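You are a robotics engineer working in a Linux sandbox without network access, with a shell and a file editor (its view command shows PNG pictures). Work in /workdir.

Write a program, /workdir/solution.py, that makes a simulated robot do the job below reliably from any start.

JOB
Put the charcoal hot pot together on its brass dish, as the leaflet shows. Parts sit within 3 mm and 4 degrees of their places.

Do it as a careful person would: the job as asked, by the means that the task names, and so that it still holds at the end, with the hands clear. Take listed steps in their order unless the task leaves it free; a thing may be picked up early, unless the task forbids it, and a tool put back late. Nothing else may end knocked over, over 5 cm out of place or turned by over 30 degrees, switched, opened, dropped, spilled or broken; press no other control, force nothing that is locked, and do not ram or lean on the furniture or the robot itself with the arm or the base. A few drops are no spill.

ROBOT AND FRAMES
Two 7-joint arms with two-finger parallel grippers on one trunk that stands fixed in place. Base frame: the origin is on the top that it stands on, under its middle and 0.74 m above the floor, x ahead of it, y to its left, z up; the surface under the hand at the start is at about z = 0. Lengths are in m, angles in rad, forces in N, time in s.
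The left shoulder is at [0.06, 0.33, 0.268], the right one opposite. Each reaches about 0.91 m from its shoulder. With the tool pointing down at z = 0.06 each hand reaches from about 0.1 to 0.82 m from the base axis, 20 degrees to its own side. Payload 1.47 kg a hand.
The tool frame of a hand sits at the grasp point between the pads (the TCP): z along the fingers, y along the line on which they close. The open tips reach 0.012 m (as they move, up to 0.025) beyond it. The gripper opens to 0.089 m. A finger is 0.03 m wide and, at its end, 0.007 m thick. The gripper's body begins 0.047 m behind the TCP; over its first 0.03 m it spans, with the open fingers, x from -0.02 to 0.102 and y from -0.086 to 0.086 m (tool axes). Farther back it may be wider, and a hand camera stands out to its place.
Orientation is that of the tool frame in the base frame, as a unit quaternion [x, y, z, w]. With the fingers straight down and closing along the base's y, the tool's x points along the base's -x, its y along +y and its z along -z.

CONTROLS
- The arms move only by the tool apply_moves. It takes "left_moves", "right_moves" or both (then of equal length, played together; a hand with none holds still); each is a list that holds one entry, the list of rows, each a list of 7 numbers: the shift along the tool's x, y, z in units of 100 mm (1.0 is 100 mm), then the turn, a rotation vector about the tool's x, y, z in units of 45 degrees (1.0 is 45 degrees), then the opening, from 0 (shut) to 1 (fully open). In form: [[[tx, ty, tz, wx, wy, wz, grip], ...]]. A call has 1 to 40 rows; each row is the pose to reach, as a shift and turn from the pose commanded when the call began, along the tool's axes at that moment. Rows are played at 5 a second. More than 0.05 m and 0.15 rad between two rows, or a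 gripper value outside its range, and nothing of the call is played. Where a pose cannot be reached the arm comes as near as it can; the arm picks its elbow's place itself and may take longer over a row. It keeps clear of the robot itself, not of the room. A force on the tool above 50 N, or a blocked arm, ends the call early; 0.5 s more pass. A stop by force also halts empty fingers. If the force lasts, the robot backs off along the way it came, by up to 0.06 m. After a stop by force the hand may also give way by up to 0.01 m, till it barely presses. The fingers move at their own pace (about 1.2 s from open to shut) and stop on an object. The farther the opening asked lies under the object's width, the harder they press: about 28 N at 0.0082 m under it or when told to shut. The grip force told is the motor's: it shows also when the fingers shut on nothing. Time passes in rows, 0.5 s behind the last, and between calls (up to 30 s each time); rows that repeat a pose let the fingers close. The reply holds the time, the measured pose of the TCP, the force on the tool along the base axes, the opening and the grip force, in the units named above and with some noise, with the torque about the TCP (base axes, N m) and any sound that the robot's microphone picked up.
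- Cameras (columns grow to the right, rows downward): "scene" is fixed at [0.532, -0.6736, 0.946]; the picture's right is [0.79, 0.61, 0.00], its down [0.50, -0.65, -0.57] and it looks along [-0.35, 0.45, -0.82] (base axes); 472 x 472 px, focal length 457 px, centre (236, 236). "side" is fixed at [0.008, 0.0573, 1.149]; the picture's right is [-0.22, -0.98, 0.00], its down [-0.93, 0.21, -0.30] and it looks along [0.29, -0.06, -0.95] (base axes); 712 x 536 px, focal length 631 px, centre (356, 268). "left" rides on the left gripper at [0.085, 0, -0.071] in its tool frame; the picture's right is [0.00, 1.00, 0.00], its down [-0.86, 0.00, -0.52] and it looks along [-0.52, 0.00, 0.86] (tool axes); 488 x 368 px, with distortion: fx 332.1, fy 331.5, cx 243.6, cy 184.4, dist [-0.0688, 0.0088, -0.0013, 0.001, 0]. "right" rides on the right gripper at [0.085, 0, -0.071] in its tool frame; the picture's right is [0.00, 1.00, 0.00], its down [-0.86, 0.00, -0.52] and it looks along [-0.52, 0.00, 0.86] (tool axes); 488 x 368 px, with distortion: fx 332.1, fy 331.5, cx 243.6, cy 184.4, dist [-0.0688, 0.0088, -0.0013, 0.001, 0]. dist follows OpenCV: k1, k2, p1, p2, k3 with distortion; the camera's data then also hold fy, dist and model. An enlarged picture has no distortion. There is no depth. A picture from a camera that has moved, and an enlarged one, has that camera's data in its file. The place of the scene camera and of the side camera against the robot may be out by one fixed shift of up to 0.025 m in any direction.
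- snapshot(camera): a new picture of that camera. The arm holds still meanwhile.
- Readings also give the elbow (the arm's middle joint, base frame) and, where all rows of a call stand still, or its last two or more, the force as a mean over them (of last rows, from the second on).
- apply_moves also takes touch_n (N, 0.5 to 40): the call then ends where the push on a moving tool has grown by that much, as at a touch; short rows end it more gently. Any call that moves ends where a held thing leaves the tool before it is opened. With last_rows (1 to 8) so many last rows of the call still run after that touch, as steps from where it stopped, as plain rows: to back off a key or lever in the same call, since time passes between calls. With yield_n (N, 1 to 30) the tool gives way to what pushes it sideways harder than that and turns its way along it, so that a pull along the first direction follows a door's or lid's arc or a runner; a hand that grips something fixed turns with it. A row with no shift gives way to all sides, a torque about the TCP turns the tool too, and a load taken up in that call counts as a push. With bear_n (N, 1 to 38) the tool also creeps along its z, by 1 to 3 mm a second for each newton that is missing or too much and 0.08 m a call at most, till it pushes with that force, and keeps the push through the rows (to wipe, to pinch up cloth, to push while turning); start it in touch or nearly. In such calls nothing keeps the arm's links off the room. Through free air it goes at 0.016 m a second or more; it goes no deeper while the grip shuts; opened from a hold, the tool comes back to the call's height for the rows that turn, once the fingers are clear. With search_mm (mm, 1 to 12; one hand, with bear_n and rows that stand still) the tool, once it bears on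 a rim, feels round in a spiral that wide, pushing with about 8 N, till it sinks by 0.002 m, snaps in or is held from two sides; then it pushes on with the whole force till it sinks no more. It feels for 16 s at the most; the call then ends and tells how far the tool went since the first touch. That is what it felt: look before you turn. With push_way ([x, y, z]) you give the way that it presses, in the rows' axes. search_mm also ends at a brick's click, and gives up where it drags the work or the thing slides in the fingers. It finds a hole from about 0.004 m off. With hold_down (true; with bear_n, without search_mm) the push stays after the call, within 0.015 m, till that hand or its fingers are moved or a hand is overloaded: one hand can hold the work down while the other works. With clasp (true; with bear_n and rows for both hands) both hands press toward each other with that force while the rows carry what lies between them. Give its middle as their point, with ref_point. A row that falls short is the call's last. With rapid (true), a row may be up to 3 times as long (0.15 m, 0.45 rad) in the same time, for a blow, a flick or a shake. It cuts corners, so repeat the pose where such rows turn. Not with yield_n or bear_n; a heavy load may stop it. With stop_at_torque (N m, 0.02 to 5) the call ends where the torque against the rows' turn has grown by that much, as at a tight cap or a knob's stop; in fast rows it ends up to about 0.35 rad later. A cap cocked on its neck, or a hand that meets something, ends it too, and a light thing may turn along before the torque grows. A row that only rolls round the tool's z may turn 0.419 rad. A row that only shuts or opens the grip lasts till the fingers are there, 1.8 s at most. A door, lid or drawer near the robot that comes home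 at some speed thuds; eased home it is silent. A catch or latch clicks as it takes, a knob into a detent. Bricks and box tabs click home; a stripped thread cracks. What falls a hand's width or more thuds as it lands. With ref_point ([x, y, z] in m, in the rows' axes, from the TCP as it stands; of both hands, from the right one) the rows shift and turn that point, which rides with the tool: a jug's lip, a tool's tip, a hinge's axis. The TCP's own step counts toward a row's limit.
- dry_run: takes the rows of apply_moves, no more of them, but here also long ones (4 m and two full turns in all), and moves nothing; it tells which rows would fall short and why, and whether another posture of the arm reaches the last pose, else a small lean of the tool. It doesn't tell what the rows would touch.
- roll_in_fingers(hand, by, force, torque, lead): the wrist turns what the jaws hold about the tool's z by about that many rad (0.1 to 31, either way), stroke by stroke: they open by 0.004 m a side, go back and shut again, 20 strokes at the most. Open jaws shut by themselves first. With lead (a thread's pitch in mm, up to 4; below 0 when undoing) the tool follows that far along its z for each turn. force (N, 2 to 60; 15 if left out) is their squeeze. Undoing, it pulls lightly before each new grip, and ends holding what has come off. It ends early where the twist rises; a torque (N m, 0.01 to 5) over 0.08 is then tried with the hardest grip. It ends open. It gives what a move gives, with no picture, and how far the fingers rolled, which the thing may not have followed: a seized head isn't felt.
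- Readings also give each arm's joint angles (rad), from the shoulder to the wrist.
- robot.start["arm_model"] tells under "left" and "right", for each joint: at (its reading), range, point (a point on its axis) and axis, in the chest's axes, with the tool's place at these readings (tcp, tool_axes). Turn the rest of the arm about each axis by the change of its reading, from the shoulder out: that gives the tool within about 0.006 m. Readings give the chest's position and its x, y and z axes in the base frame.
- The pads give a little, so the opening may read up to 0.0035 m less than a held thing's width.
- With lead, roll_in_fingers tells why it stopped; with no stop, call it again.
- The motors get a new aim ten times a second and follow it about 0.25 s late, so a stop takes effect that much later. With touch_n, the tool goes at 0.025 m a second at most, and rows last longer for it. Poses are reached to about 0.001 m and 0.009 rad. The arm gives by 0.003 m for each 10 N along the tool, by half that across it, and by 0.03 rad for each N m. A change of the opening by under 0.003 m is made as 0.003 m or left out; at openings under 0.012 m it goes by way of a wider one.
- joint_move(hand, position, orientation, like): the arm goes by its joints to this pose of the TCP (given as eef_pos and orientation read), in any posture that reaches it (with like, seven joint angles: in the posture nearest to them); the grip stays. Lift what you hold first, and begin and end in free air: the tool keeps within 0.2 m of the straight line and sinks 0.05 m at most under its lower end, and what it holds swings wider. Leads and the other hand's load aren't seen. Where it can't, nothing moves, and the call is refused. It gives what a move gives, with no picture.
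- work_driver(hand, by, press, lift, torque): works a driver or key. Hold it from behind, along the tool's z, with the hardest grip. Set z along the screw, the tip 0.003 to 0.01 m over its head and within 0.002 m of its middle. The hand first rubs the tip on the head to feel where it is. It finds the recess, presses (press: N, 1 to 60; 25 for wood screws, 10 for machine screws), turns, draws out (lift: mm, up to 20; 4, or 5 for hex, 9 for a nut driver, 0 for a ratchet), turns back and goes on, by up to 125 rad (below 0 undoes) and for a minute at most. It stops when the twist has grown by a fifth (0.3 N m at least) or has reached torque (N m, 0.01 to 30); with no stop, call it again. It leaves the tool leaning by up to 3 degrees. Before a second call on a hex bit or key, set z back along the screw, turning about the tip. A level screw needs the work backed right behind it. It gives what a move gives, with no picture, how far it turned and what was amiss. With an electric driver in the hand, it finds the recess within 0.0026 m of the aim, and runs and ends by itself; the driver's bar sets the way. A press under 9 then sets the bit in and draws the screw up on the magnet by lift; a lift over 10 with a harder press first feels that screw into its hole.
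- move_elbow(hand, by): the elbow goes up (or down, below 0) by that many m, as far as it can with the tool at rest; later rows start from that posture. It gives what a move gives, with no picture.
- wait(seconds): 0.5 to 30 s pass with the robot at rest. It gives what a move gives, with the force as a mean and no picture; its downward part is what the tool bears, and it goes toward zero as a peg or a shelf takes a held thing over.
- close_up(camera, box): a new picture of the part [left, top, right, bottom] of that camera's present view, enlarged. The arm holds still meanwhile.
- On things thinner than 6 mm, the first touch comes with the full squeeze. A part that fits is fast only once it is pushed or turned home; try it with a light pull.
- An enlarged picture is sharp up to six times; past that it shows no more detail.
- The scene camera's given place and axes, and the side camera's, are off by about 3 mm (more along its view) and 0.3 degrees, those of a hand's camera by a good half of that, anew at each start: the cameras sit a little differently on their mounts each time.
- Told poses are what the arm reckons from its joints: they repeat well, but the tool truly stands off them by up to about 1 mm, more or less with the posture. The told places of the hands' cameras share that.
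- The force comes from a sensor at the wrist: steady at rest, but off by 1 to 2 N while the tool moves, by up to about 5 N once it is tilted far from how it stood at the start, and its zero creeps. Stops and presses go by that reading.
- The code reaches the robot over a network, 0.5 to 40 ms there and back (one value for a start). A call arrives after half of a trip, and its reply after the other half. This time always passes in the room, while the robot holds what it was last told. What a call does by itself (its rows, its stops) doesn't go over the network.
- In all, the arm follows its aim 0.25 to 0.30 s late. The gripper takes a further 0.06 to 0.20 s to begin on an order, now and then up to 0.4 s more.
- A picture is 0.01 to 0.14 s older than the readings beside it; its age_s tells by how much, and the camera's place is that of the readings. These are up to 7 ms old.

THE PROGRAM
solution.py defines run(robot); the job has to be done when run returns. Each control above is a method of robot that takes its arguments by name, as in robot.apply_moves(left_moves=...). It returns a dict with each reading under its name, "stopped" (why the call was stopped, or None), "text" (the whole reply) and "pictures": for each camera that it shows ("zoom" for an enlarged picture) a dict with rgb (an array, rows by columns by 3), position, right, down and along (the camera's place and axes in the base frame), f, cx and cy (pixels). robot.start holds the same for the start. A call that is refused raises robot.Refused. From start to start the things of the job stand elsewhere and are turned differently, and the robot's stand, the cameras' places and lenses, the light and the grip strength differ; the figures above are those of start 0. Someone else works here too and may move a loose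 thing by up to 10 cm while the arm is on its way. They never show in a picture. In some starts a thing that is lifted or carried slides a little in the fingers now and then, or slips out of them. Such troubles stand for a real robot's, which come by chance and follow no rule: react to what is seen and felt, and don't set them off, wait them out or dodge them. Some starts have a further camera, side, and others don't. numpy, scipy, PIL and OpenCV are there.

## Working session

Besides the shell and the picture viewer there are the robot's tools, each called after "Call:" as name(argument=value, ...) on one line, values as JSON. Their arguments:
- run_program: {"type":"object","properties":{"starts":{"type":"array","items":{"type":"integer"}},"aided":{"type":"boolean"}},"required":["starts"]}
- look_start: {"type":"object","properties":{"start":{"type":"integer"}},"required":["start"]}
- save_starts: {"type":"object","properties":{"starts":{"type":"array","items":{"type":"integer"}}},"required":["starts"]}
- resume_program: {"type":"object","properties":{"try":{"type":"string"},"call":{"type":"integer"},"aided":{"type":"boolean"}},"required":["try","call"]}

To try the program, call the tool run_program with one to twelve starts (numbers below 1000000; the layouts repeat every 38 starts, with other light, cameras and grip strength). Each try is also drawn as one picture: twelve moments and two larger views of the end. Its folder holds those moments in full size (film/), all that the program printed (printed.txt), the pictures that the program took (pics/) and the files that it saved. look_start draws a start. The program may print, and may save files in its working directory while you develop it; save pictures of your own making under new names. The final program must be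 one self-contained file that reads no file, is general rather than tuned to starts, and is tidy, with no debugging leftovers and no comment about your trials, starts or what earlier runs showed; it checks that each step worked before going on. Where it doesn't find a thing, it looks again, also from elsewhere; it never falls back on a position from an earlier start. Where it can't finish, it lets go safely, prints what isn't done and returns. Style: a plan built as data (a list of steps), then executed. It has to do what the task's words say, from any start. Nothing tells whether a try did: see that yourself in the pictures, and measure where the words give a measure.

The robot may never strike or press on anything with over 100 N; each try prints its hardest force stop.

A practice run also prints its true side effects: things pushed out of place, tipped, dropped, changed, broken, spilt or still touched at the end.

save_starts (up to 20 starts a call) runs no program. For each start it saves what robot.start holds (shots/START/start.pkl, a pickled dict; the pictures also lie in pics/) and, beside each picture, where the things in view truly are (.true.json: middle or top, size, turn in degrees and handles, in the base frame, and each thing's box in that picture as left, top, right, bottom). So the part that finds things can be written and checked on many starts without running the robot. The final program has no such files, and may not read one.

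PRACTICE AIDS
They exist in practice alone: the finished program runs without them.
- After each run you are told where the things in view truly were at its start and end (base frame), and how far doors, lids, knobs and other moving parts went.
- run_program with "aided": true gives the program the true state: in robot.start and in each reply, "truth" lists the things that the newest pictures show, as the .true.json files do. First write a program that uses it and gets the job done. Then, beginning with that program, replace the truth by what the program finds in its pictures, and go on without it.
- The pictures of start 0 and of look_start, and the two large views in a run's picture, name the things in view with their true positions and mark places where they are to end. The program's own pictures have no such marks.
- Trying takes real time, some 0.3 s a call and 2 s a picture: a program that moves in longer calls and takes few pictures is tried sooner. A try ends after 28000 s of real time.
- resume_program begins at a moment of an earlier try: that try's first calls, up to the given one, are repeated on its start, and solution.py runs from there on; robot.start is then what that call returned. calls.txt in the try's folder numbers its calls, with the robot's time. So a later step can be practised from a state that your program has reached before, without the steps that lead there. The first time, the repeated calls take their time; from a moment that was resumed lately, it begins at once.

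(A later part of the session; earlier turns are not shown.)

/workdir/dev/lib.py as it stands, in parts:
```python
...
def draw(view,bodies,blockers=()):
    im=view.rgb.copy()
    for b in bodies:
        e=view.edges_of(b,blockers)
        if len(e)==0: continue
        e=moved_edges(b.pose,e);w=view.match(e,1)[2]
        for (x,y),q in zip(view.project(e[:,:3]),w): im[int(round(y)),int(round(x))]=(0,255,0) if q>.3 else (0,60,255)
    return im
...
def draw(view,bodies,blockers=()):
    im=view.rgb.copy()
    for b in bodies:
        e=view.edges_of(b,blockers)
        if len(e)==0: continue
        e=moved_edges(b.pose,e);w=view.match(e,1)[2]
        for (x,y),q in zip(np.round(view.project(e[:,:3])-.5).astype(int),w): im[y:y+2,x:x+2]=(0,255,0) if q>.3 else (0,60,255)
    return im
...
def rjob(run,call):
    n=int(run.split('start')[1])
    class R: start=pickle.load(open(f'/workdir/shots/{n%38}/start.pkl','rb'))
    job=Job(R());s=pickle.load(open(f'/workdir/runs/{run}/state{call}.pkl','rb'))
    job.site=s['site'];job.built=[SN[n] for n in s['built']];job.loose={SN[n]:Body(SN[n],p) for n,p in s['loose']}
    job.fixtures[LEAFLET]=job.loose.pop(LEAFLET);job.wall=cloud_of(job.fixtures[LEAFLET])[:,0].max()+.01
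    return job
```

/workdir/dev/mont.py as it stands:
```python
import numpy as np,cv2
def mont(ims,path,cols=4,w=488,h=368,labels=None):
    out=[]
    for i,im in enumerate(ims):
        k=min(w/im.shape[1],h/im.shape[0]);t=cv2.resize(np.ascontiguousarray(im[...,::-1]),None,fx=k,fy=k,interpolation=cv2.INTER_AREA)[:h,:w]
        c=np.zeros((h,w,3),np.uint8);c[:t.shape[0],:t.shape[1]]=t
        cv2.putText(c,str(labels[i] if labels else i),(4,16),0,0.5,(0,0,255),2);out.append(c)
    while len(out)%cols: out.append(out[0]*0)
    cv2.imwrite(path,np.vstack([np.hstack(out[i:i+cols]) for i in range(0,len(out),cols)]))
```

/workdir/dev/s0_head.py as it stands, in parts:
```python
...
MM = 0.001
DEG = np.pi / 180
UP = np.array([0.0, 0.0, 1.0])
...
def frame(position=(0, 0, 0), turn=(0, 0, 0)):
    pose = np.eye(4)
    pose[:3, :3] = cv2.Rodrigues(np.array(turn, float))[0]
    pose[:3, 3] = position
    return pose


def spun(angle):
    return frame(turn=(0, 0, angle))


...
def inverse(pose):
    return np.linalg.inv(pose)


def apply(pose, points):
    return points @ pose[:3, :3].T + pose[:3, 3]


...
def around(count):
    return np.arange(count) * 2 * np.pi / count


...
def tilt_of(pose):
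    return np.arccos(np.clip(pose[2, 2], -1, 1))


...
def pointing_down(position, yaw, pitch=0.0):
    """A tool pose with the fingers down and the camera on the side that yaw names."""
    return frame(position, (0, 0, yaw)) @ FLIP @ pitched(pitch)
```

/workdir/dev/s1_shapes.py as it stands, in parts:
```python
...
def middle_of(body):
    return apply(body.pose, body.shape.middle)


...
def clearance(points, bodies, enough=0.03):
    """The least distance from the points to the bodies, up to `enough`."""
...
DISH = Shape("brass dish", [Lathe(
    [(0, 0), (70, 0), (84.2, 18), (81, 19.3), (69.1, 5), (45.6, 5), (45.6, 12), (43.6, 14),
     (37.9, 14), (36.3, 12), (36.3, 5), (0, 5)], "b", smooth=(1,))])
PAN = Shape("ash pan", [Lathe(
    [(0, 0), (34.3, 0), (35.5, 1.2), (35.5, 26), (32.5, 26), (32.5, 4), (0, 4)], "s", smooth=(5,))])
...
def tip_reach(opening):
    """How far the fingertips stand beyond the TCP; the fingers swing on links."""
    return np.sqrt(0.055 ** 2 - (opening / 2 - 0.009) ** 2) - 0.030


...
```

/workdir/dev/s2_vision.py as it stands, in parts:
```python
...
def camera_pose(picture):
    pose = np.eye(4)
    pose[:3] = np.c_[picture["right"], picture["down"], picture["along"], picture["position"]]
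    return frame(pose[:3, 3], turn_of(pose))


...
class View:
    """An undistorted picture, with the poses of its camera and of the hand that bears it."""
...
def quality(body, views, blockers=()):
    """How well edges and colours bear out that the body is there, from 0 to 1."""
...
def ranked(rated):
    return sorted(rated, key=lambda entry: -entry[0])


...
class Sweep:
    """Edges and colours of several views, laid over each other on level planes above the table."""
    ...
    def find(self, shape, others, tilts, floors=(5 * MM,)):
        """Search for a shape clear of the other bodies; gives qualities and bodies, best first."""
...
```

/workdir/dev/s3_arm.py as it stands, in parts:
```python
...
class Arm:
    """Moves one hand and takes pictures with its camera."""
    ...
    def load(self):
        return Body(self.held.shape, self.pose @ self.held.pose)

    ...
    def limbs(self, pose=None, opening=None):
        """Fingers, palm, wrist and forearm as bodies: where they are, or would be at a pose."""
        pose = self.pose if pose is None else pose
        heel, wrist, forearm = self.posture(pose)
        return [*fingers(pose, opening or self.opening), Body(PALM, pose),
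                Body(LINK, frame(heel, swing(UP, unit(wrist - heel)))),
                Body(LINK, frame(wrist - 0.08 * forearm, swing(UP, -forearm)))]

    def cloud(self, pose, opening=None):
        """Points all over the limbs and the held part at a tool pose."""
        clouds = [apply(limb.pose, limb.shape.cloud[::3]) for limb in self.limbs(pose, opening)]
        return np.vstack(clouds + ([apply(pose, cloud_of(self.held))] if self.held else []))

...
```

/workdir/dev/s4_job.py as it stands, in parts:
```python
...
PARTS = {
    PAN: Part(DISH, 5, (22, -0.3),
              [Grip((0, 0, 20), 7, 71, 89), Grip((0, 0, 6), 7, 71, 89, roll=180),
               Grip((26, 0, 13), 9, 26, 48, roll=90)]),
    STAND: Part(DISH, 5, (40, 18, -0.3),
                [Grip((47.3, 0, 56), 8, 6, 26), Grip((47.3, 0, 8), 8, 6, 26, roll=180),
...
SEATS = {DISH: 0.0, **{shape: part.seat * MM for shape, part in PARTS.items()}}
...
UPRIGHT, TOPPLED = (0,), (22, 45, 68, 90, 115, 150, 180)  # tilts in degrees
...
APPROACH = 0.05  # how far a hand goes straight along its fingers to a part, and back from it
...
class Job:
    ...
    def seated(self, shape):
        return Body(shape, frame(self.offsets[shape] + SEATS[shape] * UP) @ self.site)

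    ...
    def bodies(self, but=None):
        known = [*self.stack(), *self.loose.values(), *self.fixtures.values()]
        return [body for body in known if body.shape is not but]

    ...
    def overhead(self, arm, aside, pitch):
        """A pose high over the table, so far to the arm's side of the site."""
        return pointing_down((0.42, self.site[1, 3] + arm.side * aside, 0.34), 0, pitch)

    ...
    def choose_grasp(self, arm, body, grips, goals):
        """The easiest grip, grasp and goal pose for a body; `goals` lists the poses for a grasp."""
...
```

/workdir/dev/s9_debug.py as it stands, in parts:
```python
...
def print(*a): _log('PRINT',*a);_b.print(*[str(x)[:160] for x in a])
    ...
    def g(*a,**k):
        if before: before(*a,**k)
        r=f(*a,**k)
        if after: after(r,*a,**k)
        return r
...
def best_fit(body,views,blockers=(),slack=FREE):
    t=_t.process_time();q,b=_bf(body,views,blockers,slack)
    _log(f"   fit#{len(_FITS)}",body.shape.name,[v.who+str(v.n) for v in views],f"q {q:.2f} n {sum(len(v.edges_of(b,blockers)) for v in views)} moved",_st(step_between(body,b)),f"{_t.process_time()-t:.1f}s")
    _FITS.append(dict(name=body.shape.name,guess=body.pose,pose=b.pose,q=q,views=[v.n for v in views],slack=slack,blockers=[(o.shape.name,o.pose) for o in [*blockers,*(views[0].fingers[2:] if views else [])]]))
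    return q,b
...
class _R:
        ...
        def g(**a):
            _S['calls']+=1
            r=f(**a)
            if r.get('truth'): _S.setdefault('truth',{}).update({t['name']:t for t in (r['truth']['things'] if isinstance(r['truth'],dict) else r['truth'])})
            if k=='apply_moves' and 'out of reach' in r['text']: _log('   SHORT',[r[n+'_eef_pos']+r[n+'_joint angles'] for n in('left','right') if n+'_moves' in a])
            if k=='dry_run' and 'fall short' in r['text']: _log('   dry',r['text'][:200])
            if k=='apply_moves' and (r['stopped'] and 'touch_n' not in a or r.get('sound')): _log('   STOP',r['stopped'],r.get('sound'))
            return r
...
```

```bash
cd /workdir/runs/028_start159; grep -n "STEP" log.txt | tail -4; awk '/STEP fit the broth divider/{p=1} p' log.txt | cut -c1-210 | head -150
```

```text
152: 444.1 c229 STEP fit the copper pot
184: 515.5 c263 STEP fit the broth divider
216: 594.1 c299 STEP fit the ring lid
248: 660.0 c333 STEP fit the chimney pipe
 515.5 c263 STEP fit the broth divider
 522.7 c266    fit#88 copper pot ['l79'] q 0.70 n 568 moved [-0.4  1.5  0.1] [ 0.  -0.   0.2] 0.9s
 533.0 c273    fit#89 broth divider ['r80', 'r81'] q 0.70 n 887 moved [-1.6  0.5  0.1] [-0.   0.3  0. ] 1.7s
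 533.0 c273    fit#90 broth divider ['r80', 'r81'] q 0.21 n 891 moved [ 0.1 -0.1 -0.1] [ 0.4 -0.7 -0.3] 3.6s
 533.0 c273  located broth divider [ 241.1 -412.    10.4] tilt 0.3 yaw 71.4 [ 241.2 -412.1   33.4]
 533.0 c274  grasp right pitch 0 [ 0.23 -0.18  0.06  0.9   0.    0.  ] [ 0.43  0.55  0.12 -1.77 -0.    0.  ] tilt 0
 541.2 c275   grip right 0.024 0.0236
 545.6 c277    fit#91 broth divider ['r82'] q 0.65 n 167 moved [ 0.4 -0.5  0.4] [-0.  0. -0.] 0.9s
 549.1 c278   feel None left [-0.1 -0.1 -0.6] F [-0.4, -1.2, 0.4] None
 550.9 c279   grip right 0 0.0029
 552.3 c281    fit#92 broth divider ['r83'] q 0.58 n 100 moved [ 0.4 -0.2  0.2] [ 0.   0.3 -0. ] 2.0s
 562.4 c285    fit#93 broth divider ['l84'] q 0.70 n 399 moved [ 0.   0.3 -0.2] [-0.3  0.4  0. ] 1.5s
 562.4 c285    fit#94 copper pot ['l84'] q 0.65 n 527 moved [ 0.1 -0.1  0. ] [-0.  0.  0.] 0.8s
 562.4 c285    fit#95 broth divider ['r85'] q 0.61 n 98 moved [-0.  -0.6  0.3] [0.2 1.1 0.1] 1.0s
 562.4 c285    fit#96 copper pot ['r85'] q 0.74 n 508 moved [ 0.5  0.2 -0.1] [-0.  -0.   0.3] 1.0s
 562.4 c285   relate broth divider [ -1.    1.5 117.7] tilt 1.0 yaw -119.9
 571.8 c287   feel None left [-0.2 -0.2  0.1] F [-0.1, -1.2, -0.9] None
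 571.8 c289    fit#97 broth divider ['l86'] q 0.68 n 322 moved [ 0.  -0.1 -0. ] [-0.4 -0.4  0.1] 1.3s
 571.8 c289    fit#98 copper pot ['l86'] q 0.67 n 494 moved [-0.3 -0.   0.3] [ 0.   0.  -0.2] 0.9s
 571.8 c289    fit#99 broth divider ['r87'] q 0.56 n 96 moved [ 0.2 -0.1  0.7] [ 0.5 -0.2  0.1] 1.8s
 571.8 c289    fit#100 copper pot ['r87'] q 0.69 n 359 moved [-0.2  0.6  0.1] [-0.  -0.1  0.1] 1.0s
 571.8 c289   relate broth divider [-1.1 -1.1 41.4] tilt 0.5 yaw -119.8
 583.9 c292   feel None left [ 0.  -0.  -0.6] F [0.3, -0.7, -0.1] stopped in row 2 (right hand): the force on the tool changed
 585.3 c293   grip right 0.014 0.0141
 588.0 c294   feel None left [ 0.6  0.1 -0.3] F [0.2, -1.0, -0.1] None
 594.1 c299    fit#101 broth divider ['l88'] q 0.73 n 274 moved [ 0.1  0.3 -0. ] [-0.5 -0.6  0.3] 1.0s
 594.1 c299    fit#102 copper pot ['l88'] q 0.68 n 538 moved [-0.1 -0.4  0.1] [ 0.  -0.  -0.1] 0.8s
 594.1 c299    fit#103 broth divider ['r89'] q 0.72 n 283 moved [ 1.  -0.8 -0.9] [-0.4 -0.7  0. ] 0.8s
 594.1 c299    fit#104 copper pot ['r89'] q 0.63 n 546 moved [ 0.7 -0.3 -0.7] [-0.1 -0.1 -0. ] 0.7s
 594.1 c299   relate broth divider [-0.7 -0.9 -0.1] tilt 0.2 yaw -120.2
 594.1 c299  DONE broth divider site [400.7 -48.7   0. ] tilt 0.0 yaw 80.3 window 80.0 offset [ 0.8 -0.8  0. ]
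 594.1 c299  TRUE dish[0, 0, 10]y74t0 pan[0, 1, 18]y65t0 stand[1, 1, 36]y80t0 grate[1, 0, 60]y-160t0 briquette[0, 0, 71]y20t0 pot[2, -1, 117]y-100t0 divider[-17, 4, 94]y80t0
 594.1 c299 STEP fit the ring lid
 594.1 c300    fit#105 copper pot ['l90'] q 0.68 n 538 moved [-0.4  0.   0.1] [ 0.  -0.  -0.1] 0.8s
 607.3 c307    fit#106 ring lid ['r91', 'r92'] q 0.64 n 840 moved [-1.   0.2  0.3] [0.1 0.1 0.1] 1.9s
 607.3 c307    fit#107 ring lid ['r91', 'r92'] q 0.19 n 1388 moved [-0.9 -0.9 -1.8] [-11.9   5.5   4.6] 4.1s
 607.3 c307  located ring lid [ 458.5 -480.1   10.2] tilt 5.9 yaw 79.2 [ 459.8 -481.9   31.4]
 607.3 c308  grasp right pitch 0 [ 0.42 -0.23  0.07  0.04  0.08  0.06] [ 0.49  0.77  0.17 -0.94 -0.    0.  ] tilt 0
 616.1 c309   grip right 0.032 0.0319
 619.1 c311    fit#108 ring lid ['r93'] q 0.70 n 333 moved [-0.   0.3  0.2] [ 0.   0.  -0.1] 0.6s
 622.3 c312   feel None left [ 0.5  0.3 -0.8] F [0.4, -1.0, 0.2] None
 624.1 c313   grip right 0 0.0173
 625.5 c315    fit#109 ring lid ['r94'] q 0.71 n 258 moved [-0.3 -0.6 -0.1] [ 0.  -0.1 -0.3] 0.9s
 633.4 c319    fit#110 ring lid ['l95'] q 0.64 n 363 moved [-0.2  0.6 -0.4] [ 0.2  0.5 -0.3] 1.1s
 633.4 c319    fit#111 copper pot ['l95'] q 0.65 n 364 moved [ 0. -0.  0.] [-0. -0.  0.] 0.7s
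 633.4 c319    fit#112 ring lid ['r96'] q 0.73 n 255 moved [-0.1  0.1 -0. ] [ 0.2 -0.  -0.1] 0.9s
 633.4 c319    fit#113 copper pot ['r96'] q 0.71 n 171 moved [ 0.3 -0.1  0.1] [ 0.  -0.  -0.1] 0.8s
 633.4 c319   relate ring lid [ 0.3 -0.  69.8] tilt 0.8 yaw 0.6
 640.9 c321   feel None left [0.5 0.2 0.4] F [0.1, -1.1, -1.5] None
 640.9 c323    fit#114 ring lid ['l97'] q 0.70 n 286 moved [-0.   0.1  0.1] [-0.1  0.  -0.9] 1.1s
 640.9 c323    fit#115 copper pot ['l97'] q 0.61 n 282 moved [-0.2  0.1  0.1] [ 0. -0.  0.] 0.8s
 640.9 c323    fit#116 ring lid ['r98'] q 0.64 n 200 moved [ 0.3 -0.   0.9] [ 0.  -0.4 -0.4] 0.9s
 640.9 c323    fit#117 copper pot ['r98'] q 0.63 n 160 moved [-0.4 -0.1  0.3] [ 0.  -0.  -0.2] 0.7s
 640.9 c323   relate ring lid [-1.  -0.3 16. ] tilt 0.2 yaw -0.1
 647.8 c325   feel None left [-0.1  0.1 -0. ] F [0.2, -1.1, -1.5] None
 649.4 c326   grip right 0.0243 0.0243
 652.1 c327   feel None left [ 0.6  0.2 -0.2] F [0.1, -0.9, 0.3] None
 660.0 c333    fit#118 ring lid ['l99'] q 0.68 n 322 moved [-0.5  0.2 -1.1] [-0.3 -0.  -0.3] 0.8s
 660.0 c333    fit#119 copper pot ['l99'] q 0.59 n 253 moved [0.1 0.3 0.3] [ 0.  -0.   0.1] 1.3s
 660.0 c333    fit#120 ring lid ['r100'] q 0.66 n 333 moved [ 0.5 -0.2 -2.1] [-0.5 -0.3 -0.3] 1.1s
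 660.0 c333    fit#121 copper pot ['r100'] q 0.54 n 260 moved [ 1.1 -0.4 -0.2] [-0.  -0.   0.2] 1.4s
 660.0 c333   relate ring lid [-1.2 -0.3  0.1] tilt 0.3 yaw -0.6
 660.0 c333  DONE ring lid site [400.8 -48.8   0. ] tilt 0.0 yaw 80.3 window 80.0 offset [ 0.1 -1.2  0. ]
 660.0 c333  TRUE dish[0, 0, 10]y74t0 pan[0, 1, 18]y65t0 stand[1, 1, 36]y80t0 grate[1, 0, 60]y-160t0 briquette[0, 0, 71]y20t0 pot[2, -1, 117]y-100t0 divider[-17, 4, 94]y80t0 lid[1, 0, 141]y80t0
 660.0 c333 STEP fit the chimney pipe
 660.0 c334    fit#122 ring lid ['l101'] q 0.68 n 320 moved [-0.7  0.3  0.2] [-0.   0.  -0.5] 0.5s
 675.7 c341    fit#123 chimney pipe ['l102', 'l103'] q 0.61 n 338 moved [-0.1  0.5 -1. ] [-0.5  0.5 -0. ] 1.0s
 675.7 c341    fit#124 chimney pipe ['l102', 'l103'] q 0.32 n 585 moved [ 0.2 -0.2  1.3] [-0.4 -0.3  0.1] 1.9s
 675.7 c341  located chimney pipe [459.8 126.2  10.6] tilt 0.2 yaw -0.0 [459.8 126.3  36.6]
 675.7 c342  grasp left pitch 0 [ 0.45 -0.47  0.06 -0.75 -0.   -0.  ] [ 0.51 -0.84  0.21 -0.04 -0.    0.  ] tilt 0
 680.9 c343   grip left 0.078 0.0781
 684.9 c345    fit#125 chimney pipe ['l104'] q 0.83 n 163 moved [ 0.1  0.3 -0.8] [-0.  0. -0.] 0.2s
 687.9 c346   feel None left [ 0.3 -0.1 -0.5] F [0.0, -0.5, 0.5] None
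 689.9 c347   grip left 0 0.0517
 691.2 c349    fit#126 chimney pipe ['l105'] q 0.82 n 155 moved [-0.3  0.1  0.3] [ 0.1  0.2 -0. ] 0.7s
 696.5 c352    fit#127 chimney pipe ['r106'] q 0.61 n 171 moved [ 0.2  0.  -1.7] [-1. -1. -0.] 0.5s
 696.5 c352    fit#128 ring lid ['r106'] q 0.61 n 331 moved [ 0.9  0.  -0.4] [-0.  -0.  -0.1] 0.6s
 696.5 c352    fit#129 chimney pipe ['l107'] q 0.67 n 155 moved [ 0.2 -0.2 -0.3] [-0.2 -0.2  0. ] 0.5s
 696.5 c352    fit#130 ring lid ['l107'] q 0.71 n 253 moved [0.3 0.3 0.2] [-0.   0.  -0.2] 0.6s
 696.5 c352   relate chimney pipe [-0.7  0.2 21.1] tilt 0.8 yaw -58.3
 702.9 c354   feel None left [ 0.1 -0.1  0.4] F [0.4, -0.9, -0.6] None
 702.9 c355    STOP stopped in row 1 (left hand): the force on the tool passed its limit at 50 N (the readings are from after the stop); the commanded pose is now the measured one None
 703.7 c355   grip left 0.0587 0.0587
 706.5 c356   feel None left [ 0.2 -0.3  0.2] F [0.1, -0.4, 0.1] None
 715.5 c362    fit#131 chimney pipe ['l108'] q 0.70 n 149 moved [-2.3  0.2 -1.1] [-0.1 -0.2 -0. ] 0.3s
 715.5 c362    fit#132 ring lid ['l108'] q 0.29 n 315 moved [-0.6  2.2  0.2] [-0.  -0.  -1.1] 1.1s
 715.5 c362    fit#133 copper pot ['l108'] q 0.50 n 185 moved [-1.7  2.6  0.2] [ 0.  -0.  -0.1] 1.3s
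 715.5 c362    fit#134 chimney pipe ['r109'] q 0.62 n 122 moved [-1.7  3.6 -3.4] [-2.  -0.9 -0. ] 0.3s
 715.5 c362    fit#135 ring lid ['r109'] q 0.36 n 312 moved [ 0.3  4.2 -0.1] [ 0.  -0.   0.9] 1.0s
 715.5 c362    fit#136 copper pot ['r109'] q 0.49 n 154 moved [-0.3  1.9 -0.1] [-0. -0. -0.] 1.3s
 715.5 c362   relate chimney pipe [-3.9 -1.  -0.1] tilt 1.2 yaw -59.7
 715.5 c362 PRINT fit the chimney pipe: the chimney pipe does not sit in its place
 727.2 c364   park left [ 0.16 -0.65 -0.27  2.36 -0.15  1.12 -0.04]
 733.4 c366   park right [-0.33 -0.52 -0.12  2.29  0.08  1.1  -0.47]
 739.6 c370    fit#137 ring lid ['l110'] q 0.27 n 315 moved [ 1.3 -3.2  0. ] [ 0.  -0.   1.4] 0.9s
 739.6 c370    fit#138 copper pot ['l110'] q 0.45 n 174 moved [-0.5  0.2  0.1] [ 0.  -0.  -0.1] 1.0s
 749.2 c376    fit#139 chimney pipe ['r111', 'r112'] q 0.65 n 338 moved [-0.9  0.9 -0.7] [ 0.2 -0.4 -0. ] 0.7s
 749.2 c376    fit#140 chimney pipe ['r111', 'r112'] q 0.34 n 543 moved [0.  0.1 1.2] [ 0.2 -0.   0. ] 1.7s
 749.2 c376  located chimney pipe [400.4 -48.1 165.4] tilt 0.5 yaw 21.4 [400.2 -48.3 191.4]
 758.9 c381    fit#141 chimney pipe ['l113'] q 0.70 n 149 moved [-1.  -0.9 -0.3] [-0.4  0.2 -0. ] 0.4s
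 758.9 c381    fit#142 ring lid ['l113'] q 0.30 n 317 moved [ 0.9 -0.5  0.1] [-0.   0.   1.3] 1.1s
 758.9 c381    fit#143 copper pot ['l113'] q 0.48 n 165 moved [0.3 0.2 0.1] [-0.  -0.   0.2] 1.1s
 758.9 c381    fit#144 chimney pipe ['r114'] q 0.63 n 149 moved [-0.6  1.9 -2.5] [-2.1 -0.6 -0. ] 0.3s
 758.9 c381    fit#145 ring lid ['r114'] q 0.34 n 327 moved [ 1.9  1.5 -0.2] [ 0.  -0.   0.9] 1.0s
 758.9 c381    fit#146 copper pot ['r114'] q 0.50 n 181 moved [ 1.2 -0.3 -0. ] [-0.  -0.   0.2] 1.1s
 758.9 c381   relate chimney pipe [-4.2 -1.  -0.1] tilt 1.1 yaw -61.1
 758.9 c381 PRINT fit the chimney pipe: the chimney pipe does not sit in its place
 770.4 c383   park right [-0.36 -0.51 -0.09  2.28  0.09  1.1  -0.48]
 776.6 c385   park left [ 0.15 -0.66 -0.27  2.37 -0.16  1.12 -0.04]
 782.9 c389    fit#147 ring lid ['l115'] q 0.28 n 317 moved [ 0.9 -2.8  0. ] [0. 0. 1.] 1.4s
 782.9 c389    fit#148 copper pot ['l115'] q 0.46 n 167 moved [-0.9  0.2  0.1] [ 0.  -0.  -0.1] 1.3s
 793.1 c395    fit#149 chimney pipe ['r116', 'r117'] q 0.67 n 338 moved [0.1 0.  0.1] [-0.   0.   0.1] 0.8s
 793.1 c395    fit#150 chimney pipe ['r116', 'r117'] q 0.35 n 543 moved [0.  0.1 1.1] [ 0.1 -0.1 -0.1] 2.1s
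 793.1 c395  located chimney pipe [400.5 -48.1 165.5] tilt 0.5 yaw 21.4 [400.3 -48.3 191.5]
 793.1 c396  grasp right pitch 0 [ 0.44  0.69  0.21 -0.14  0.01 -0.01] [ 0.44  0.7   0.21 -0.18 -0.   -0.  ] tilt 0
 798.3 c397   grip right 0.078 0.0775
 801.2 c399    fit#151 chimney pipe ['r118'] q 0.81 n 161 moved [-0.6 -0.2 -0.3] [-0. -0. -0.] 0.4s
 804.4 c400   feel None left [-0.1 -0.3  0.9] F [0.4, -0.7, 0.6] None
 806.2 c401   grip right 0 0.0528
 807.6 c403    fit#152 chimney pipe ['r119'] q 0.81 n 159 moved [ 0.3 -0.3  0.9] [ 0.2 -0.9  0.1] 0.7s
 810.5 c406    fit#153 chimney pipe ['l120'] q 0.61 n 151 moved [-0.5  0.5 -0.8] [ 0.6 -0.4 -0. ] 0.7s
 810.5 c406    fit#154 ring lid ['l120'] q 0.31 n 318 moved [ 1.  -0.5  0.3] [-0.   0.   1.3] 1.7s
 810.5 c406    fit#155 copper pot ['l120'] q 0.51 n 213 moved [ 0.1 -0.1  0.2] [ 0.  -0.   0.1] 1.9s
 810.5 c406    fit#156 chimney pipe ['r121'] q 0.73 n 160 moved [ 0.  -0.2 -0.4] [ 0.1 -0.3  0. ] 0.7s
 810.5 c406    fit#157 ring lid ['r121'] q 0.21 n 251 moved [ 0.5 -1.4  0.2] [-0.  -0.   1.2] 1.7s
 810.5 c406    fit#158 copper pot ['r121'] q 0.58 n 164 moved [ 0.7 -0.1  0.6] [ 0.1 -0.1  0. ] 2.2s
 810.5 c406   relate chimney pipe [ 0.1  1.5 21.7] tilt 0.2 yaw -59.5
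 823.5 c408   feel None left [-0.4  0.4  0.6] F [0.2, -1.0, -0.4] None
 825.1 c409   grip right 0.0598 0.06
 827.8 c410   feel None left [ 0.3 -0.2 -0.3] F [0.3, -1.0, 0.2] None
 836.5 c416    fit#159 chimney pipe ['l122'] q 0.68 n 148 moved [-0.2  0.7 -0.4] [ 0.  -0.2  0. ] 0.3s
 836.5 c416    fit#160 ring lid ['l122'] q 0.29 n 318 moved [ 0.5 -0.5  0.1] [-0.   0.   1.1] 1.0s
 836.5 c416    fit#161 copper pot ['l122'] q 0.50 n 154 moved [-0.2  0.1 -0.1] [-0.   0.   0.1] 1.1s
 836.5 c416    fit#162 chimney pipe ['r123'] q 0.60 n 122 moved [-0.2  4.5 -3.6] [-2.1 -0.9  0.1] 0.6s
 836.5 c416    fit#163 ring lid ['r123'] q 0.34 n 325 moved [ 1.6  1.8 -0.2] [ 0.  -0.   0.7] 1.1s
 836.5 c416    fit#164 copper pot ['r123'] q 0.53 n 185 moved [ 1.1 -0.2  0.3] [-0. -0.  0.] 1.6s
 836.5 c416   relate chimney pipe [-2.7 -1.5 -0.1] tilt 1.1 yaw -62.9
 836.5 c416    fit#165 ring lid ['l122'] q 0.66 n 355 moved [1.1 2.4 6.1] [ 4.8 -2.4  0.3] 1.0s
 836.5 c416    fit#166 copper pot ['l122'] q 0.50 n 162 moved [-0.8  0.2 -0.1] [-0.  -0.  -0.1] 1.1s
 836.5 c416    fit#167 ring lid ['r123'] q 0.72 n 307 moved [2.1 2.7 4.7] [ 4.8 -2.6  0.1] 0.8s
 836.5 c416    fit#168 copper pot ['r123'] q 0.53 n 159 moved [ 0.5 -0.1  0.1] [-0.  -0.  -0.1] 1.3s
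 836.5 c416   relate ring lid [ 3.7 -2.1  5.7] tilt 5.4 yaw 0.3
 856.3 c423  spot [ 0.474 -0.436  0.   ]
 863.8 c429    fit#169 chimney pipe ['r126', 'r127'] q 0.71 n 338 moved [0.4 1.9 0.2] [ 0.3 -0.3  0. ] 0.7s
 863.8 c429    fit#170 chimney pipe ['r126', 'r127'] q 0.35 n 544 moved [0.  0.1 1.1] [ 0.2 -0.1 -0.1] 1.8s
 863.8 c429  located chimney pipe [401.3 -46.6 165.2] tilt 0.4 yaw 79.7 [401.1 -46.7 191.2]
 863.8 c430  grasp right pitch 0 [ 0.44  0.69  0.21 -0.17  0.   -0.01] [ 0.43 -0.25  0.05 -0.1  -0.    0.  ] tilt 0
 868.9 c431   grip right 0.078 0.0781
 871.7 c433    fit#171 chimney pipe ['r128'] q 0.81 n 161 moved [-0.5 -0.4  0.2] [ 0. -0. -0.] 0.3s
 874.6 c434   feel None left [-0.5 -0.2 -0.1] F [0.4, -1.3, 0.7] None
```

```bash
cd /workdir/runs/028_start159; awk '/the ring lid has left its seat/{p=1} p' log.txt | cut -c1-260 | head -42; grep -h "STOP.*passed its limit" ../0{1,2}*/log.txt | wc -l;  grep -B1 -A1 "STOP.*passed its limit" ../02*/log.txt | cut -c1-170 | tail -60
```

```text
 891.8 c442 PRINT fit the chimney pipe: the ring lid has left its seat
 894.5 c443   feel None left [ 0.3 -0.2  0.2] F [0.0, -1.5, 0.7] None
 900.7 c445   park left [ 0.12 -0.65 -0.25  2.37 -0.13  1.12 -0.06]
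 905.6 c447   park right [-0.45 -0.52 -0.02  2.29  0.13  1.1  -0.51]
 911.9 c451    fit#173 copper pot ['l130'] q 0.58 n 252 moved [-0.6  0.3  0.2] [ 0. -0.  0.] 1.1s
 921.4 c458    fit#174 ring lid ['r131', 'r132'] q 0.65 n 749 moved [2.3 1.8 5.7] [ 5.3 -2.7  0.3] 2.0s
 921.4 c458    fit#175 ring lid ['r131', 'r132'] q 0.17 n 1277 moved [ -0.6   1.3 -13.9] [-2.5  8.5  3.4] 5.2s
 921.4 c458  located ring lid [403.2 -43.2 124.8] tilt 5.9 yaw 80.0 [402.2 -45.2 145.9]
 921.4 c458  grasp right none
 935.4 c460   park left [ 0.12 -0.65 -0.25  2.37 -0.13  1.11 -0.05]
 935.4 c460  grasp right none
 942.8 c463  grasp left none
 949.3 c465   park right [-0.28 -0.52 -0.15  2.29  0.05  1.1  -0.44]
 949.3 c465  grasp left none
 962.1 c474  spot [ 0.302 -0.399  0.   ]
 969.7 c480    fit#176 ring lid ['r135', 'r136'] q 0.67 n 753 moved [-0.1  0.   0.2] [ 0.1 -0.  -0. ] 2.5s
 969.7 c480    fit#177 ring lid ['r135', 'r136'] q 0.18 n 1277 moved [ -0.6   1.2 -14.2] [-3.1  9.4 -8.2] 4.3s
 969.7 c480  located ring lid [403.1 -43.2 125. ] tilt 6.0 yaw 79.9 [402.1 -45.2 146.1]
 969.7 c480  grasp right none
 983.4 c482   park left [ 0.12 -0.65 -0.25  2.36 -0.14  1.12 -0.05]
 983.4 c482  grasp right none
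 991.0 c485  grasp left none
 997.6 c487   park right [-0.3  -0.52 -0.14  2.29  0.06  1.1  -0.46]
 997.6 c487  grasp left none
 997.6 c487 PRINT fit the chimney pipe: neither hand has a way to take the ring lid as it lies
 997.6 c487   park right [-0.3  -0.52 -0.14  2.29  0.06  1.1  -0.46]
 997.6 c487   park left [ 0.12 -0.65 -0.25  2.36 -0.14  1.12 -0.05]
1004.4 c491    fit#178 copper pot ['l137'] q 0.60 n 343 moved [ 0.1 -0.3  0.2] [ 0.  -0.  -0.1] 2.0s
1013.7 c497    fit#179 ring lid ['r138', 'r139'] q 0.66 n 761 moved [-0.  -0.1  0.2] [ 0. -0. -0.] 2.5s
1013.7 c497    fit#180 ring lid ['r138', 'r139'] q 0.16 n 1295 moved [-0.7 -0.2 -2.3] [11.6 10.6  2.3] 6.4s
1013.7 c497  located ring lid [403.1 -43.3 125.2] tilt 6.0 yaw 79.9 [402.1 -45.3 146.3]
1013.7 c497  grasp right none
1029.7 c499   park left [ 0.12 -0.65 -0.25  2.37 -0.14  1.12 -0.06]
1029.7 c499  grasp right none
1037.1 c502  grasp left none
1043.6 c504   park right [-0.27 -0.52 -0.16  2.29  0.04  1.09 -0.44]
1043.6 c504  grasp left none
1056.3 c513  spot [ 0.302 -0.4    0.   ]
1063.8 c519    fit#181 ring lid ['r142', 'r143'] q 0.61 n 762 moved [-0.1  0.1  0.1] [-0.  -0.   0.2] 2.0s
1063.8 c519    fit#182 ring lid ['r142', 'r143'] q 0.16 n 1297 moved [-0.8 -0.  -2.3] [11.7 11.3 -2.6] 4.7s
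1063.8 c519  located ring lid [402.9 -43.2 125.3] tilt 6.0 yaw 80.1 [401.9 -45.2 146.4]
1063.8 c519  grasp right none
9
../021_start10/log.txt- 764.6 c48 CYC 0.8 down [0, 0, 0, 1, 0, 0] open [0, 0, -1, 1, 0, 0] err 2.1 0.4 Fz -1.9
../021_start10/log.txt: 768.5 c50    STOP stopped in row 3 (right hand): the force on the tool passed its limit at 50 N (the readings are from after the stop); the comman
../021_start10/log.txt- 770.1 c50   grip right 0 0.0176
--
../021_start10/log.txt- 843.4 c114   feel None left [ 0.3 -0.7 -0.2] F [0.2, -0.2, -1.9] None
../021_start10/log.txt: 843.4 c116    STOP stopped in row 2 (right hand): the force on the tool passed its limit at 50 N (the readings are from after the stop); the comma
../021_start10/log.txt- 844.5 c116   grip right 0.0266 0.0268
--
../021_start10/log.txt-1047.7 c293 CYC -0.3 down [0, 0, 0, 0, -1, -1] open [0, 0, 0, 1, 2, 0] err 0.7 -0.2 Fz -1.5
../021_start10/log.txt:1051.5 c295    STOP stopped in row 1 (right hand): the force on the tool passed its limit at 50 N (the readings are from after the stop); the comma
../021_start10/log.txt-1052.5 c295   grip right 0 0.0173
--
../023_start57/log.txt-1038.4 c115   grip right 0.032 0.0324
../023_start57/log.txt:1038.4 c116    STOP stopped in row 16 (right hand): the force on the tool passed its limit at 50 N (the readings are from after the stop); the comm
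../023_start57/log.txt-1042.0 c116 PRINT fit the ring lid: the right hand was stopped in row 16 (right hand): the force on the tool passed its limit at 50 N (the readings
--
../028_start159/log.txt- 702.9 c354   feel None left [ 0.1 -0.1  0.4] F [0.4, -0.9, -0.6] None
../028_start159/log.txt: 702.9 c355    STOP stopped in row 1 (left hand): the force on the tool passed its limit at 50 N (the readings are from after the stop); the comma
../028_start159/log.txt- 703.7 c355   grip left 0.0587 0.0587
```

```bash
cd /workdir/runs/027_start166; ls pics | grep png | tr '\n' ' '; cat pics/$(ls pics | grep zoom.json | tail -1); cd /workdir/dev; python - <<'EOF'
from lib import *
fs=sorted(glob.glob('/workdir/runs/027_start166/pics/*zoom.png'))
sel=fs[20:50]
mont([cv2.imread(f)[...,::-1] for f in sel],'m.png',cols=6,w=300,h=226,labels=[f.split('/')[-1][:3] for f in sel])
EOF
```

```text
000_left.png 000_right.png 000_scene.png 000_side.png 007_zoom.png 009_zoom.png 012_zoom.png 016_zoom.png 018_zoom.png 021_zoom.png 025_zoom.png 028_zoom.png 038_zoom.png 043_zoom.png 048_zoom.png 057_zoom.png 062_zoom.png 067_zoom.png 075_zoom.png 077_zoom.png 081_zoom.png 084_zoom.png 087_zoom.png 089_zoom.png 094_zoom.png 103_zoom.png 106_zoom.png 110_zoom.png 114_zoom.png 130_zoom.png 138_zoom.png 141_zoom.png 145_zoom.png 148_zoom.png 151_zoom.png 154_zoom.png 158_zoom.png 162_zoom.png 177_zoom.png 180_zoom.png 184_zoom.png 187_zoom.png 190_zoom.png 193_zoom.png 197_zoom.png 211_zoom.png 215_zoom.png 218_zoom.png 221_zoom.png 228_zoom.png 239_zoom.png 242_zoom.png 245_zoom.png 262_zoom.png 266_zoom.png 269_zoom.png 272_zoom.png 277_zoom.png 287_zoom.png 290_zoom.png 293_zoom.png 309_zoom.png 313_zoom.png 316_zoom.png 319_zoom.png 324_zoom.png 335_zoom.png 338_zoom.png 341_zoom.png 357_zoom.png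 360_zoom.png 363_zoom.png 366_zoom.png 379_zoom.png 382_zoom.png 385_zoom.png 401_zoom.png 405_zoom.png 408_zoom.png 411_zoom.png 424_zoom.png 427_zoom.png 430_zoom.png 446_zoom.png 449_zoom.png 452_zoom.png 455_zoom.png 460_zoom.png {"position": [0.4282, -0.2498, 0.1542], "right": [-0.0308, 0.8892, -0.4565], "down": [0.7764, 0.3089, 0.5493], "along": [0.6295, -0.3375, -0.6999], "f": 692.8, "cx": 243.3, "cy": 134.2, "age_s": 0.032}
```

View /workdir/dev/m.png

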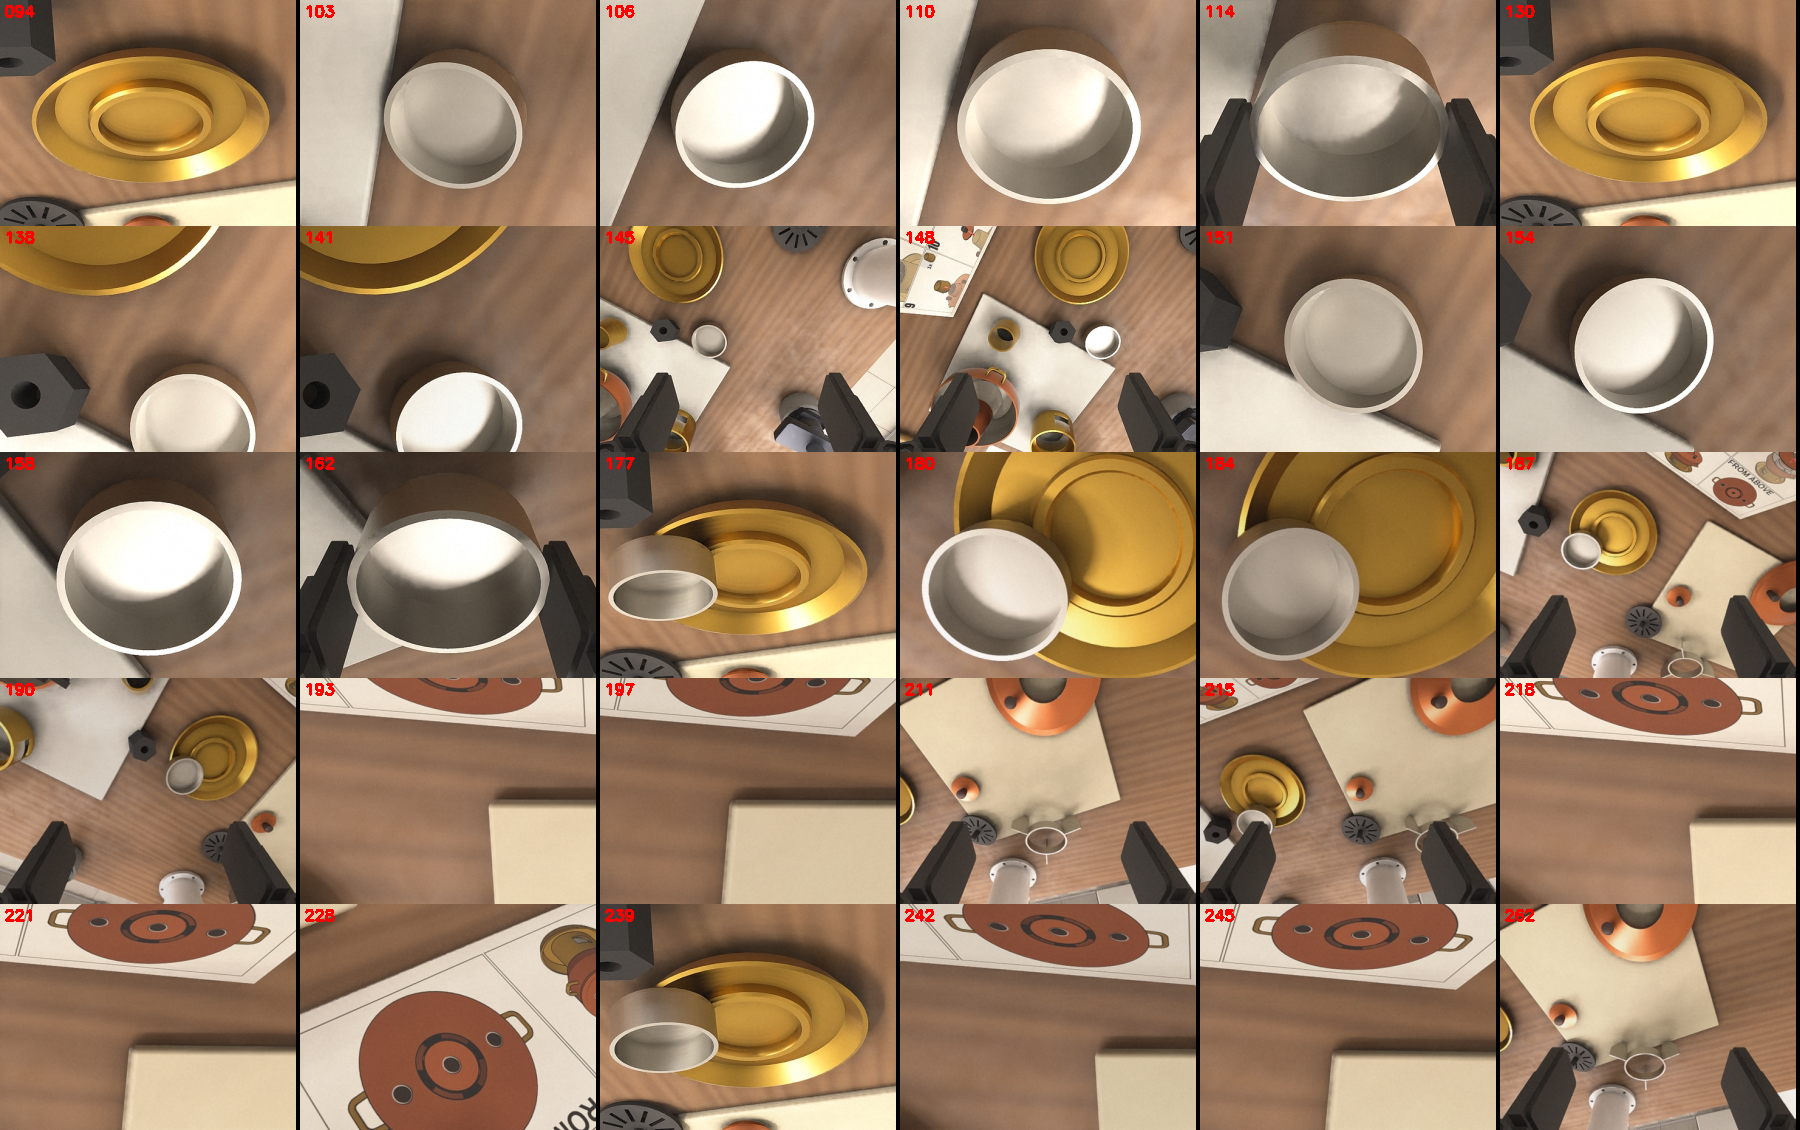

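```bash
cd /workdir/dev; cat > y1.py <<'EOF'
from lib import *
Arm.can_follow=lambda *a:True
job=rjob('028_start159',333)
for a in job.arms: a.pose=job.overhead(a,.44,.3)
order=[DISH]+list(PARTS)
for k,s in enumerate(order[1:],1):
    job.built=order[:k];job.loose={}
    b=job.seated(s);g=PARTS[s].grips[0];arm=job.arms[1];others=job.bodies()
    out=[]
    for op in (g.opening,g.width+7*MM):
        for pitch in (0,15,30):
          for sh in (0,5*MM):
            grasp=g.place@pointing_down(0*UP,0,pitch*DEG)@frame((g.depth-sh-tip_reach(g.width))*UP);tool=b.pose@grasp
            pts=np.vstack([apply(l.pose,l.shape.cloud[::3]) for l in arm.limbs(tool,op)[:3]]);pts=np.vstack([pts - share * APPROACH * tool[:3, 2] for share in (0, 0.5, 1)])
            out.append(round(clearance(pts,others,.02)*1000,1))
    seats=[b.pose@spun(t) for t in around(s.fold or 12)]
    print(s.name,out,[job.choose_grasp(a,b,[g],lambda g:seats) is not None for a in job.arms])
EOF
python y1.py
cat > y2.py <<'EOF'
from lib import *
def pview(run,n):
    d=json.load(open(f'/workdir/runs/{run}/pics/{n:03d}_zoom.json'));d['rgb']=cv2.imread(f'/workdir/runs/{run}/pics/{n:03d}_zoom.png')[...,::-1].copy()
    cam=camera_pose(d);return View(d,cam,cam@inverse(job.arms[0].mount),.089)
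job=rjob('028_start166',sorted(int(f.split('state')[1][:-4]) for f in glob.glob('/workdir/runs/028_start166/state*'))[4])
print(job.built,len(job.loose))
R='027_start166';V=[pview(R,n) for n in (187,190)]
p=np.array([.37,-.15]);others=job.bodies(but=PAN)
for erase in (1,0):
    sw=Sweep(V,p-.18,p+.18)
    for o in others if erase else (): sw.erase(o)
    fl=(5*MM,) if erase else np.arange(5 * MM, SEATS[PAN] + 0.04, 0.02)
    found=sw.find(PAN,others,UPRIGHT,fl)+sw.find(PAN,others,TOPPLED,fl)
    print([(round(float(q),2),(middle_of(b)*1000).round().tolist(),round(tilt_of(b.pose)/DEG)) for q,b in ranked(found)[:6]])
    if erase:
        b=ranked(found)[0][1];ims=[]
        for ns in ((193,197),(218,221),(242,245),(228,)):
            W=[pview(R,n) for n in ns];q,b=best_fit(b,W,others);print(ns,q,middle_of(b),tilt_of(b.pose)/DEG,[quality(b,[w],others) for w in W]);ims+=[draw(w,[b],others) for w in W]
        mont(ims,'m.png',cols=4,w=400,h=300)
EOF
python y2.py
```

```text
ash pan [np.float64(10.4), np.float64(15.4), np.float64(7.8), np.float64(12.3), np.float64(5.0), np.float64(8.8), np.float64(6.0), np.float64(11.0), np.float64(2.5), np.float64(7.3), np.float64(-0.8), np.float64(3.5)] [True, True]
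fire stand [20.0, 20.0, np.float64(19.1), 20.0, np.float64(17.1), 20.0, 20.0, 20.0, np.float64(18.5), 20.0, np.float64(16.0), 20.0] [True, True]
iron grate [np.float64(13.8), np.float64(14.7), np.float64(13.6), np.float64(14.0), np.float64(12.9), np.float64(13.2), np.float64(20.0), 20.0, np.float64(19.0), 20.0, np.float64(19.5), np.float64(19.8)] [True, True]
charcoal briquette [np.float64(9.3), np.float64(13.8), np.float64(7.3), np.float64(10.7), np.float64(6.5), np.float64(8.5), np.float64(13.3), np.float64(16.0), np.float64(13.5), np.float64(14.5), np.float64(13.7), np.float64(14.2)] [True, True]
copper pot [20.0, 20.0, 20.0, 20.0, 20.0, 20.0, 20.0, 20.0, 20.0, 20.0, 20.0, 20.0] [True, True]
broth divider [np.float64(1.4), np.float64(2.5), np.float64(-0.8), np.float64(-1.3), np.float64(-1.3), np.float64(-1.4), np.float64(2.5), np.float64(4.0), np.float64(-0.8), np.float64(-1.3), np.float64(-1.3), np.float64(-1.4)] [True, True]
ring lid [np.float64(-1.0), np.float64(-1.3), np.float64(-1.3), np.float64(-1.3), np.float64(-1.2), np.float64(-1.4), np.float64(1.5), np.float64(2.3), np.float64(1.5), np.float64(2.4), np.float64(1.5), np.float64(2.3)] [False, False]
chimney pipe [20.0, 20.0, 20.0, 20.0, np.float64(20.0), 20.0, np.float64(16.6), 20.0, np.float64(13.9), np.float64(18.7), np.float64(10.9), np.float64(15.3)] [True, True]
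damper cap [np.float64(11.0), np.float64(16.0), np.float64(7.7), np.float64(12.6), np.float64(4.5), np.float64(8.9), np.float64(10.0), np.float64(15.0), np.float64(6.8), np.float64(11.5), np.float64(4.5), np.float64(8.5)] [True, True]
[<lib.Shape object at 0x7fe50f353cb0>, <lib.Shape object at 0x7fe50ee34f50>] 8
[(0.49, [477.0, -283.0, 46.0], 69), (0.45, [365.0, -289.0, 44.0], 69), (0.45, [447.0, -286.0, 41.0], 69), (0.45, [296.0, -30.0, 38.0], 92), (0.35, [344.0, -127.0, 33.0], 98), (0.35, [343.0, -124.0, 37.0], 124)]
(193, 197) 0.3238994174017107 [ 0.48185658 -0.28889894  0.05095906] 76.46761373543221 [np.float64(0.045816131326554405), np.float64(0.5529075833454641)]
(218, 221) 0.3134454016185774 [ 0.48036874 -0.29032388  0.04486105] 76.166993895386 [np.float64(0.03987805183758469), np.float64(0.5351365311159495)]
(242, 245) 0.3306227503659597 [ 0.47769586 -0.29263491  0.03543661] 75.83256722093704 [np.float64(0.08110321462138828), np.float64(0.5270915259890588)]
(228,) 0.2943434638356636 [ 0.48431071 -0.29174884  0.04442808] 74.93826266018328 [np.float64(0.2943434638356636)]
[(0.77, [350.0, -127.0, 33.0], 7), (0.67, [350.0, -127.0, 36.0], 173)]
```

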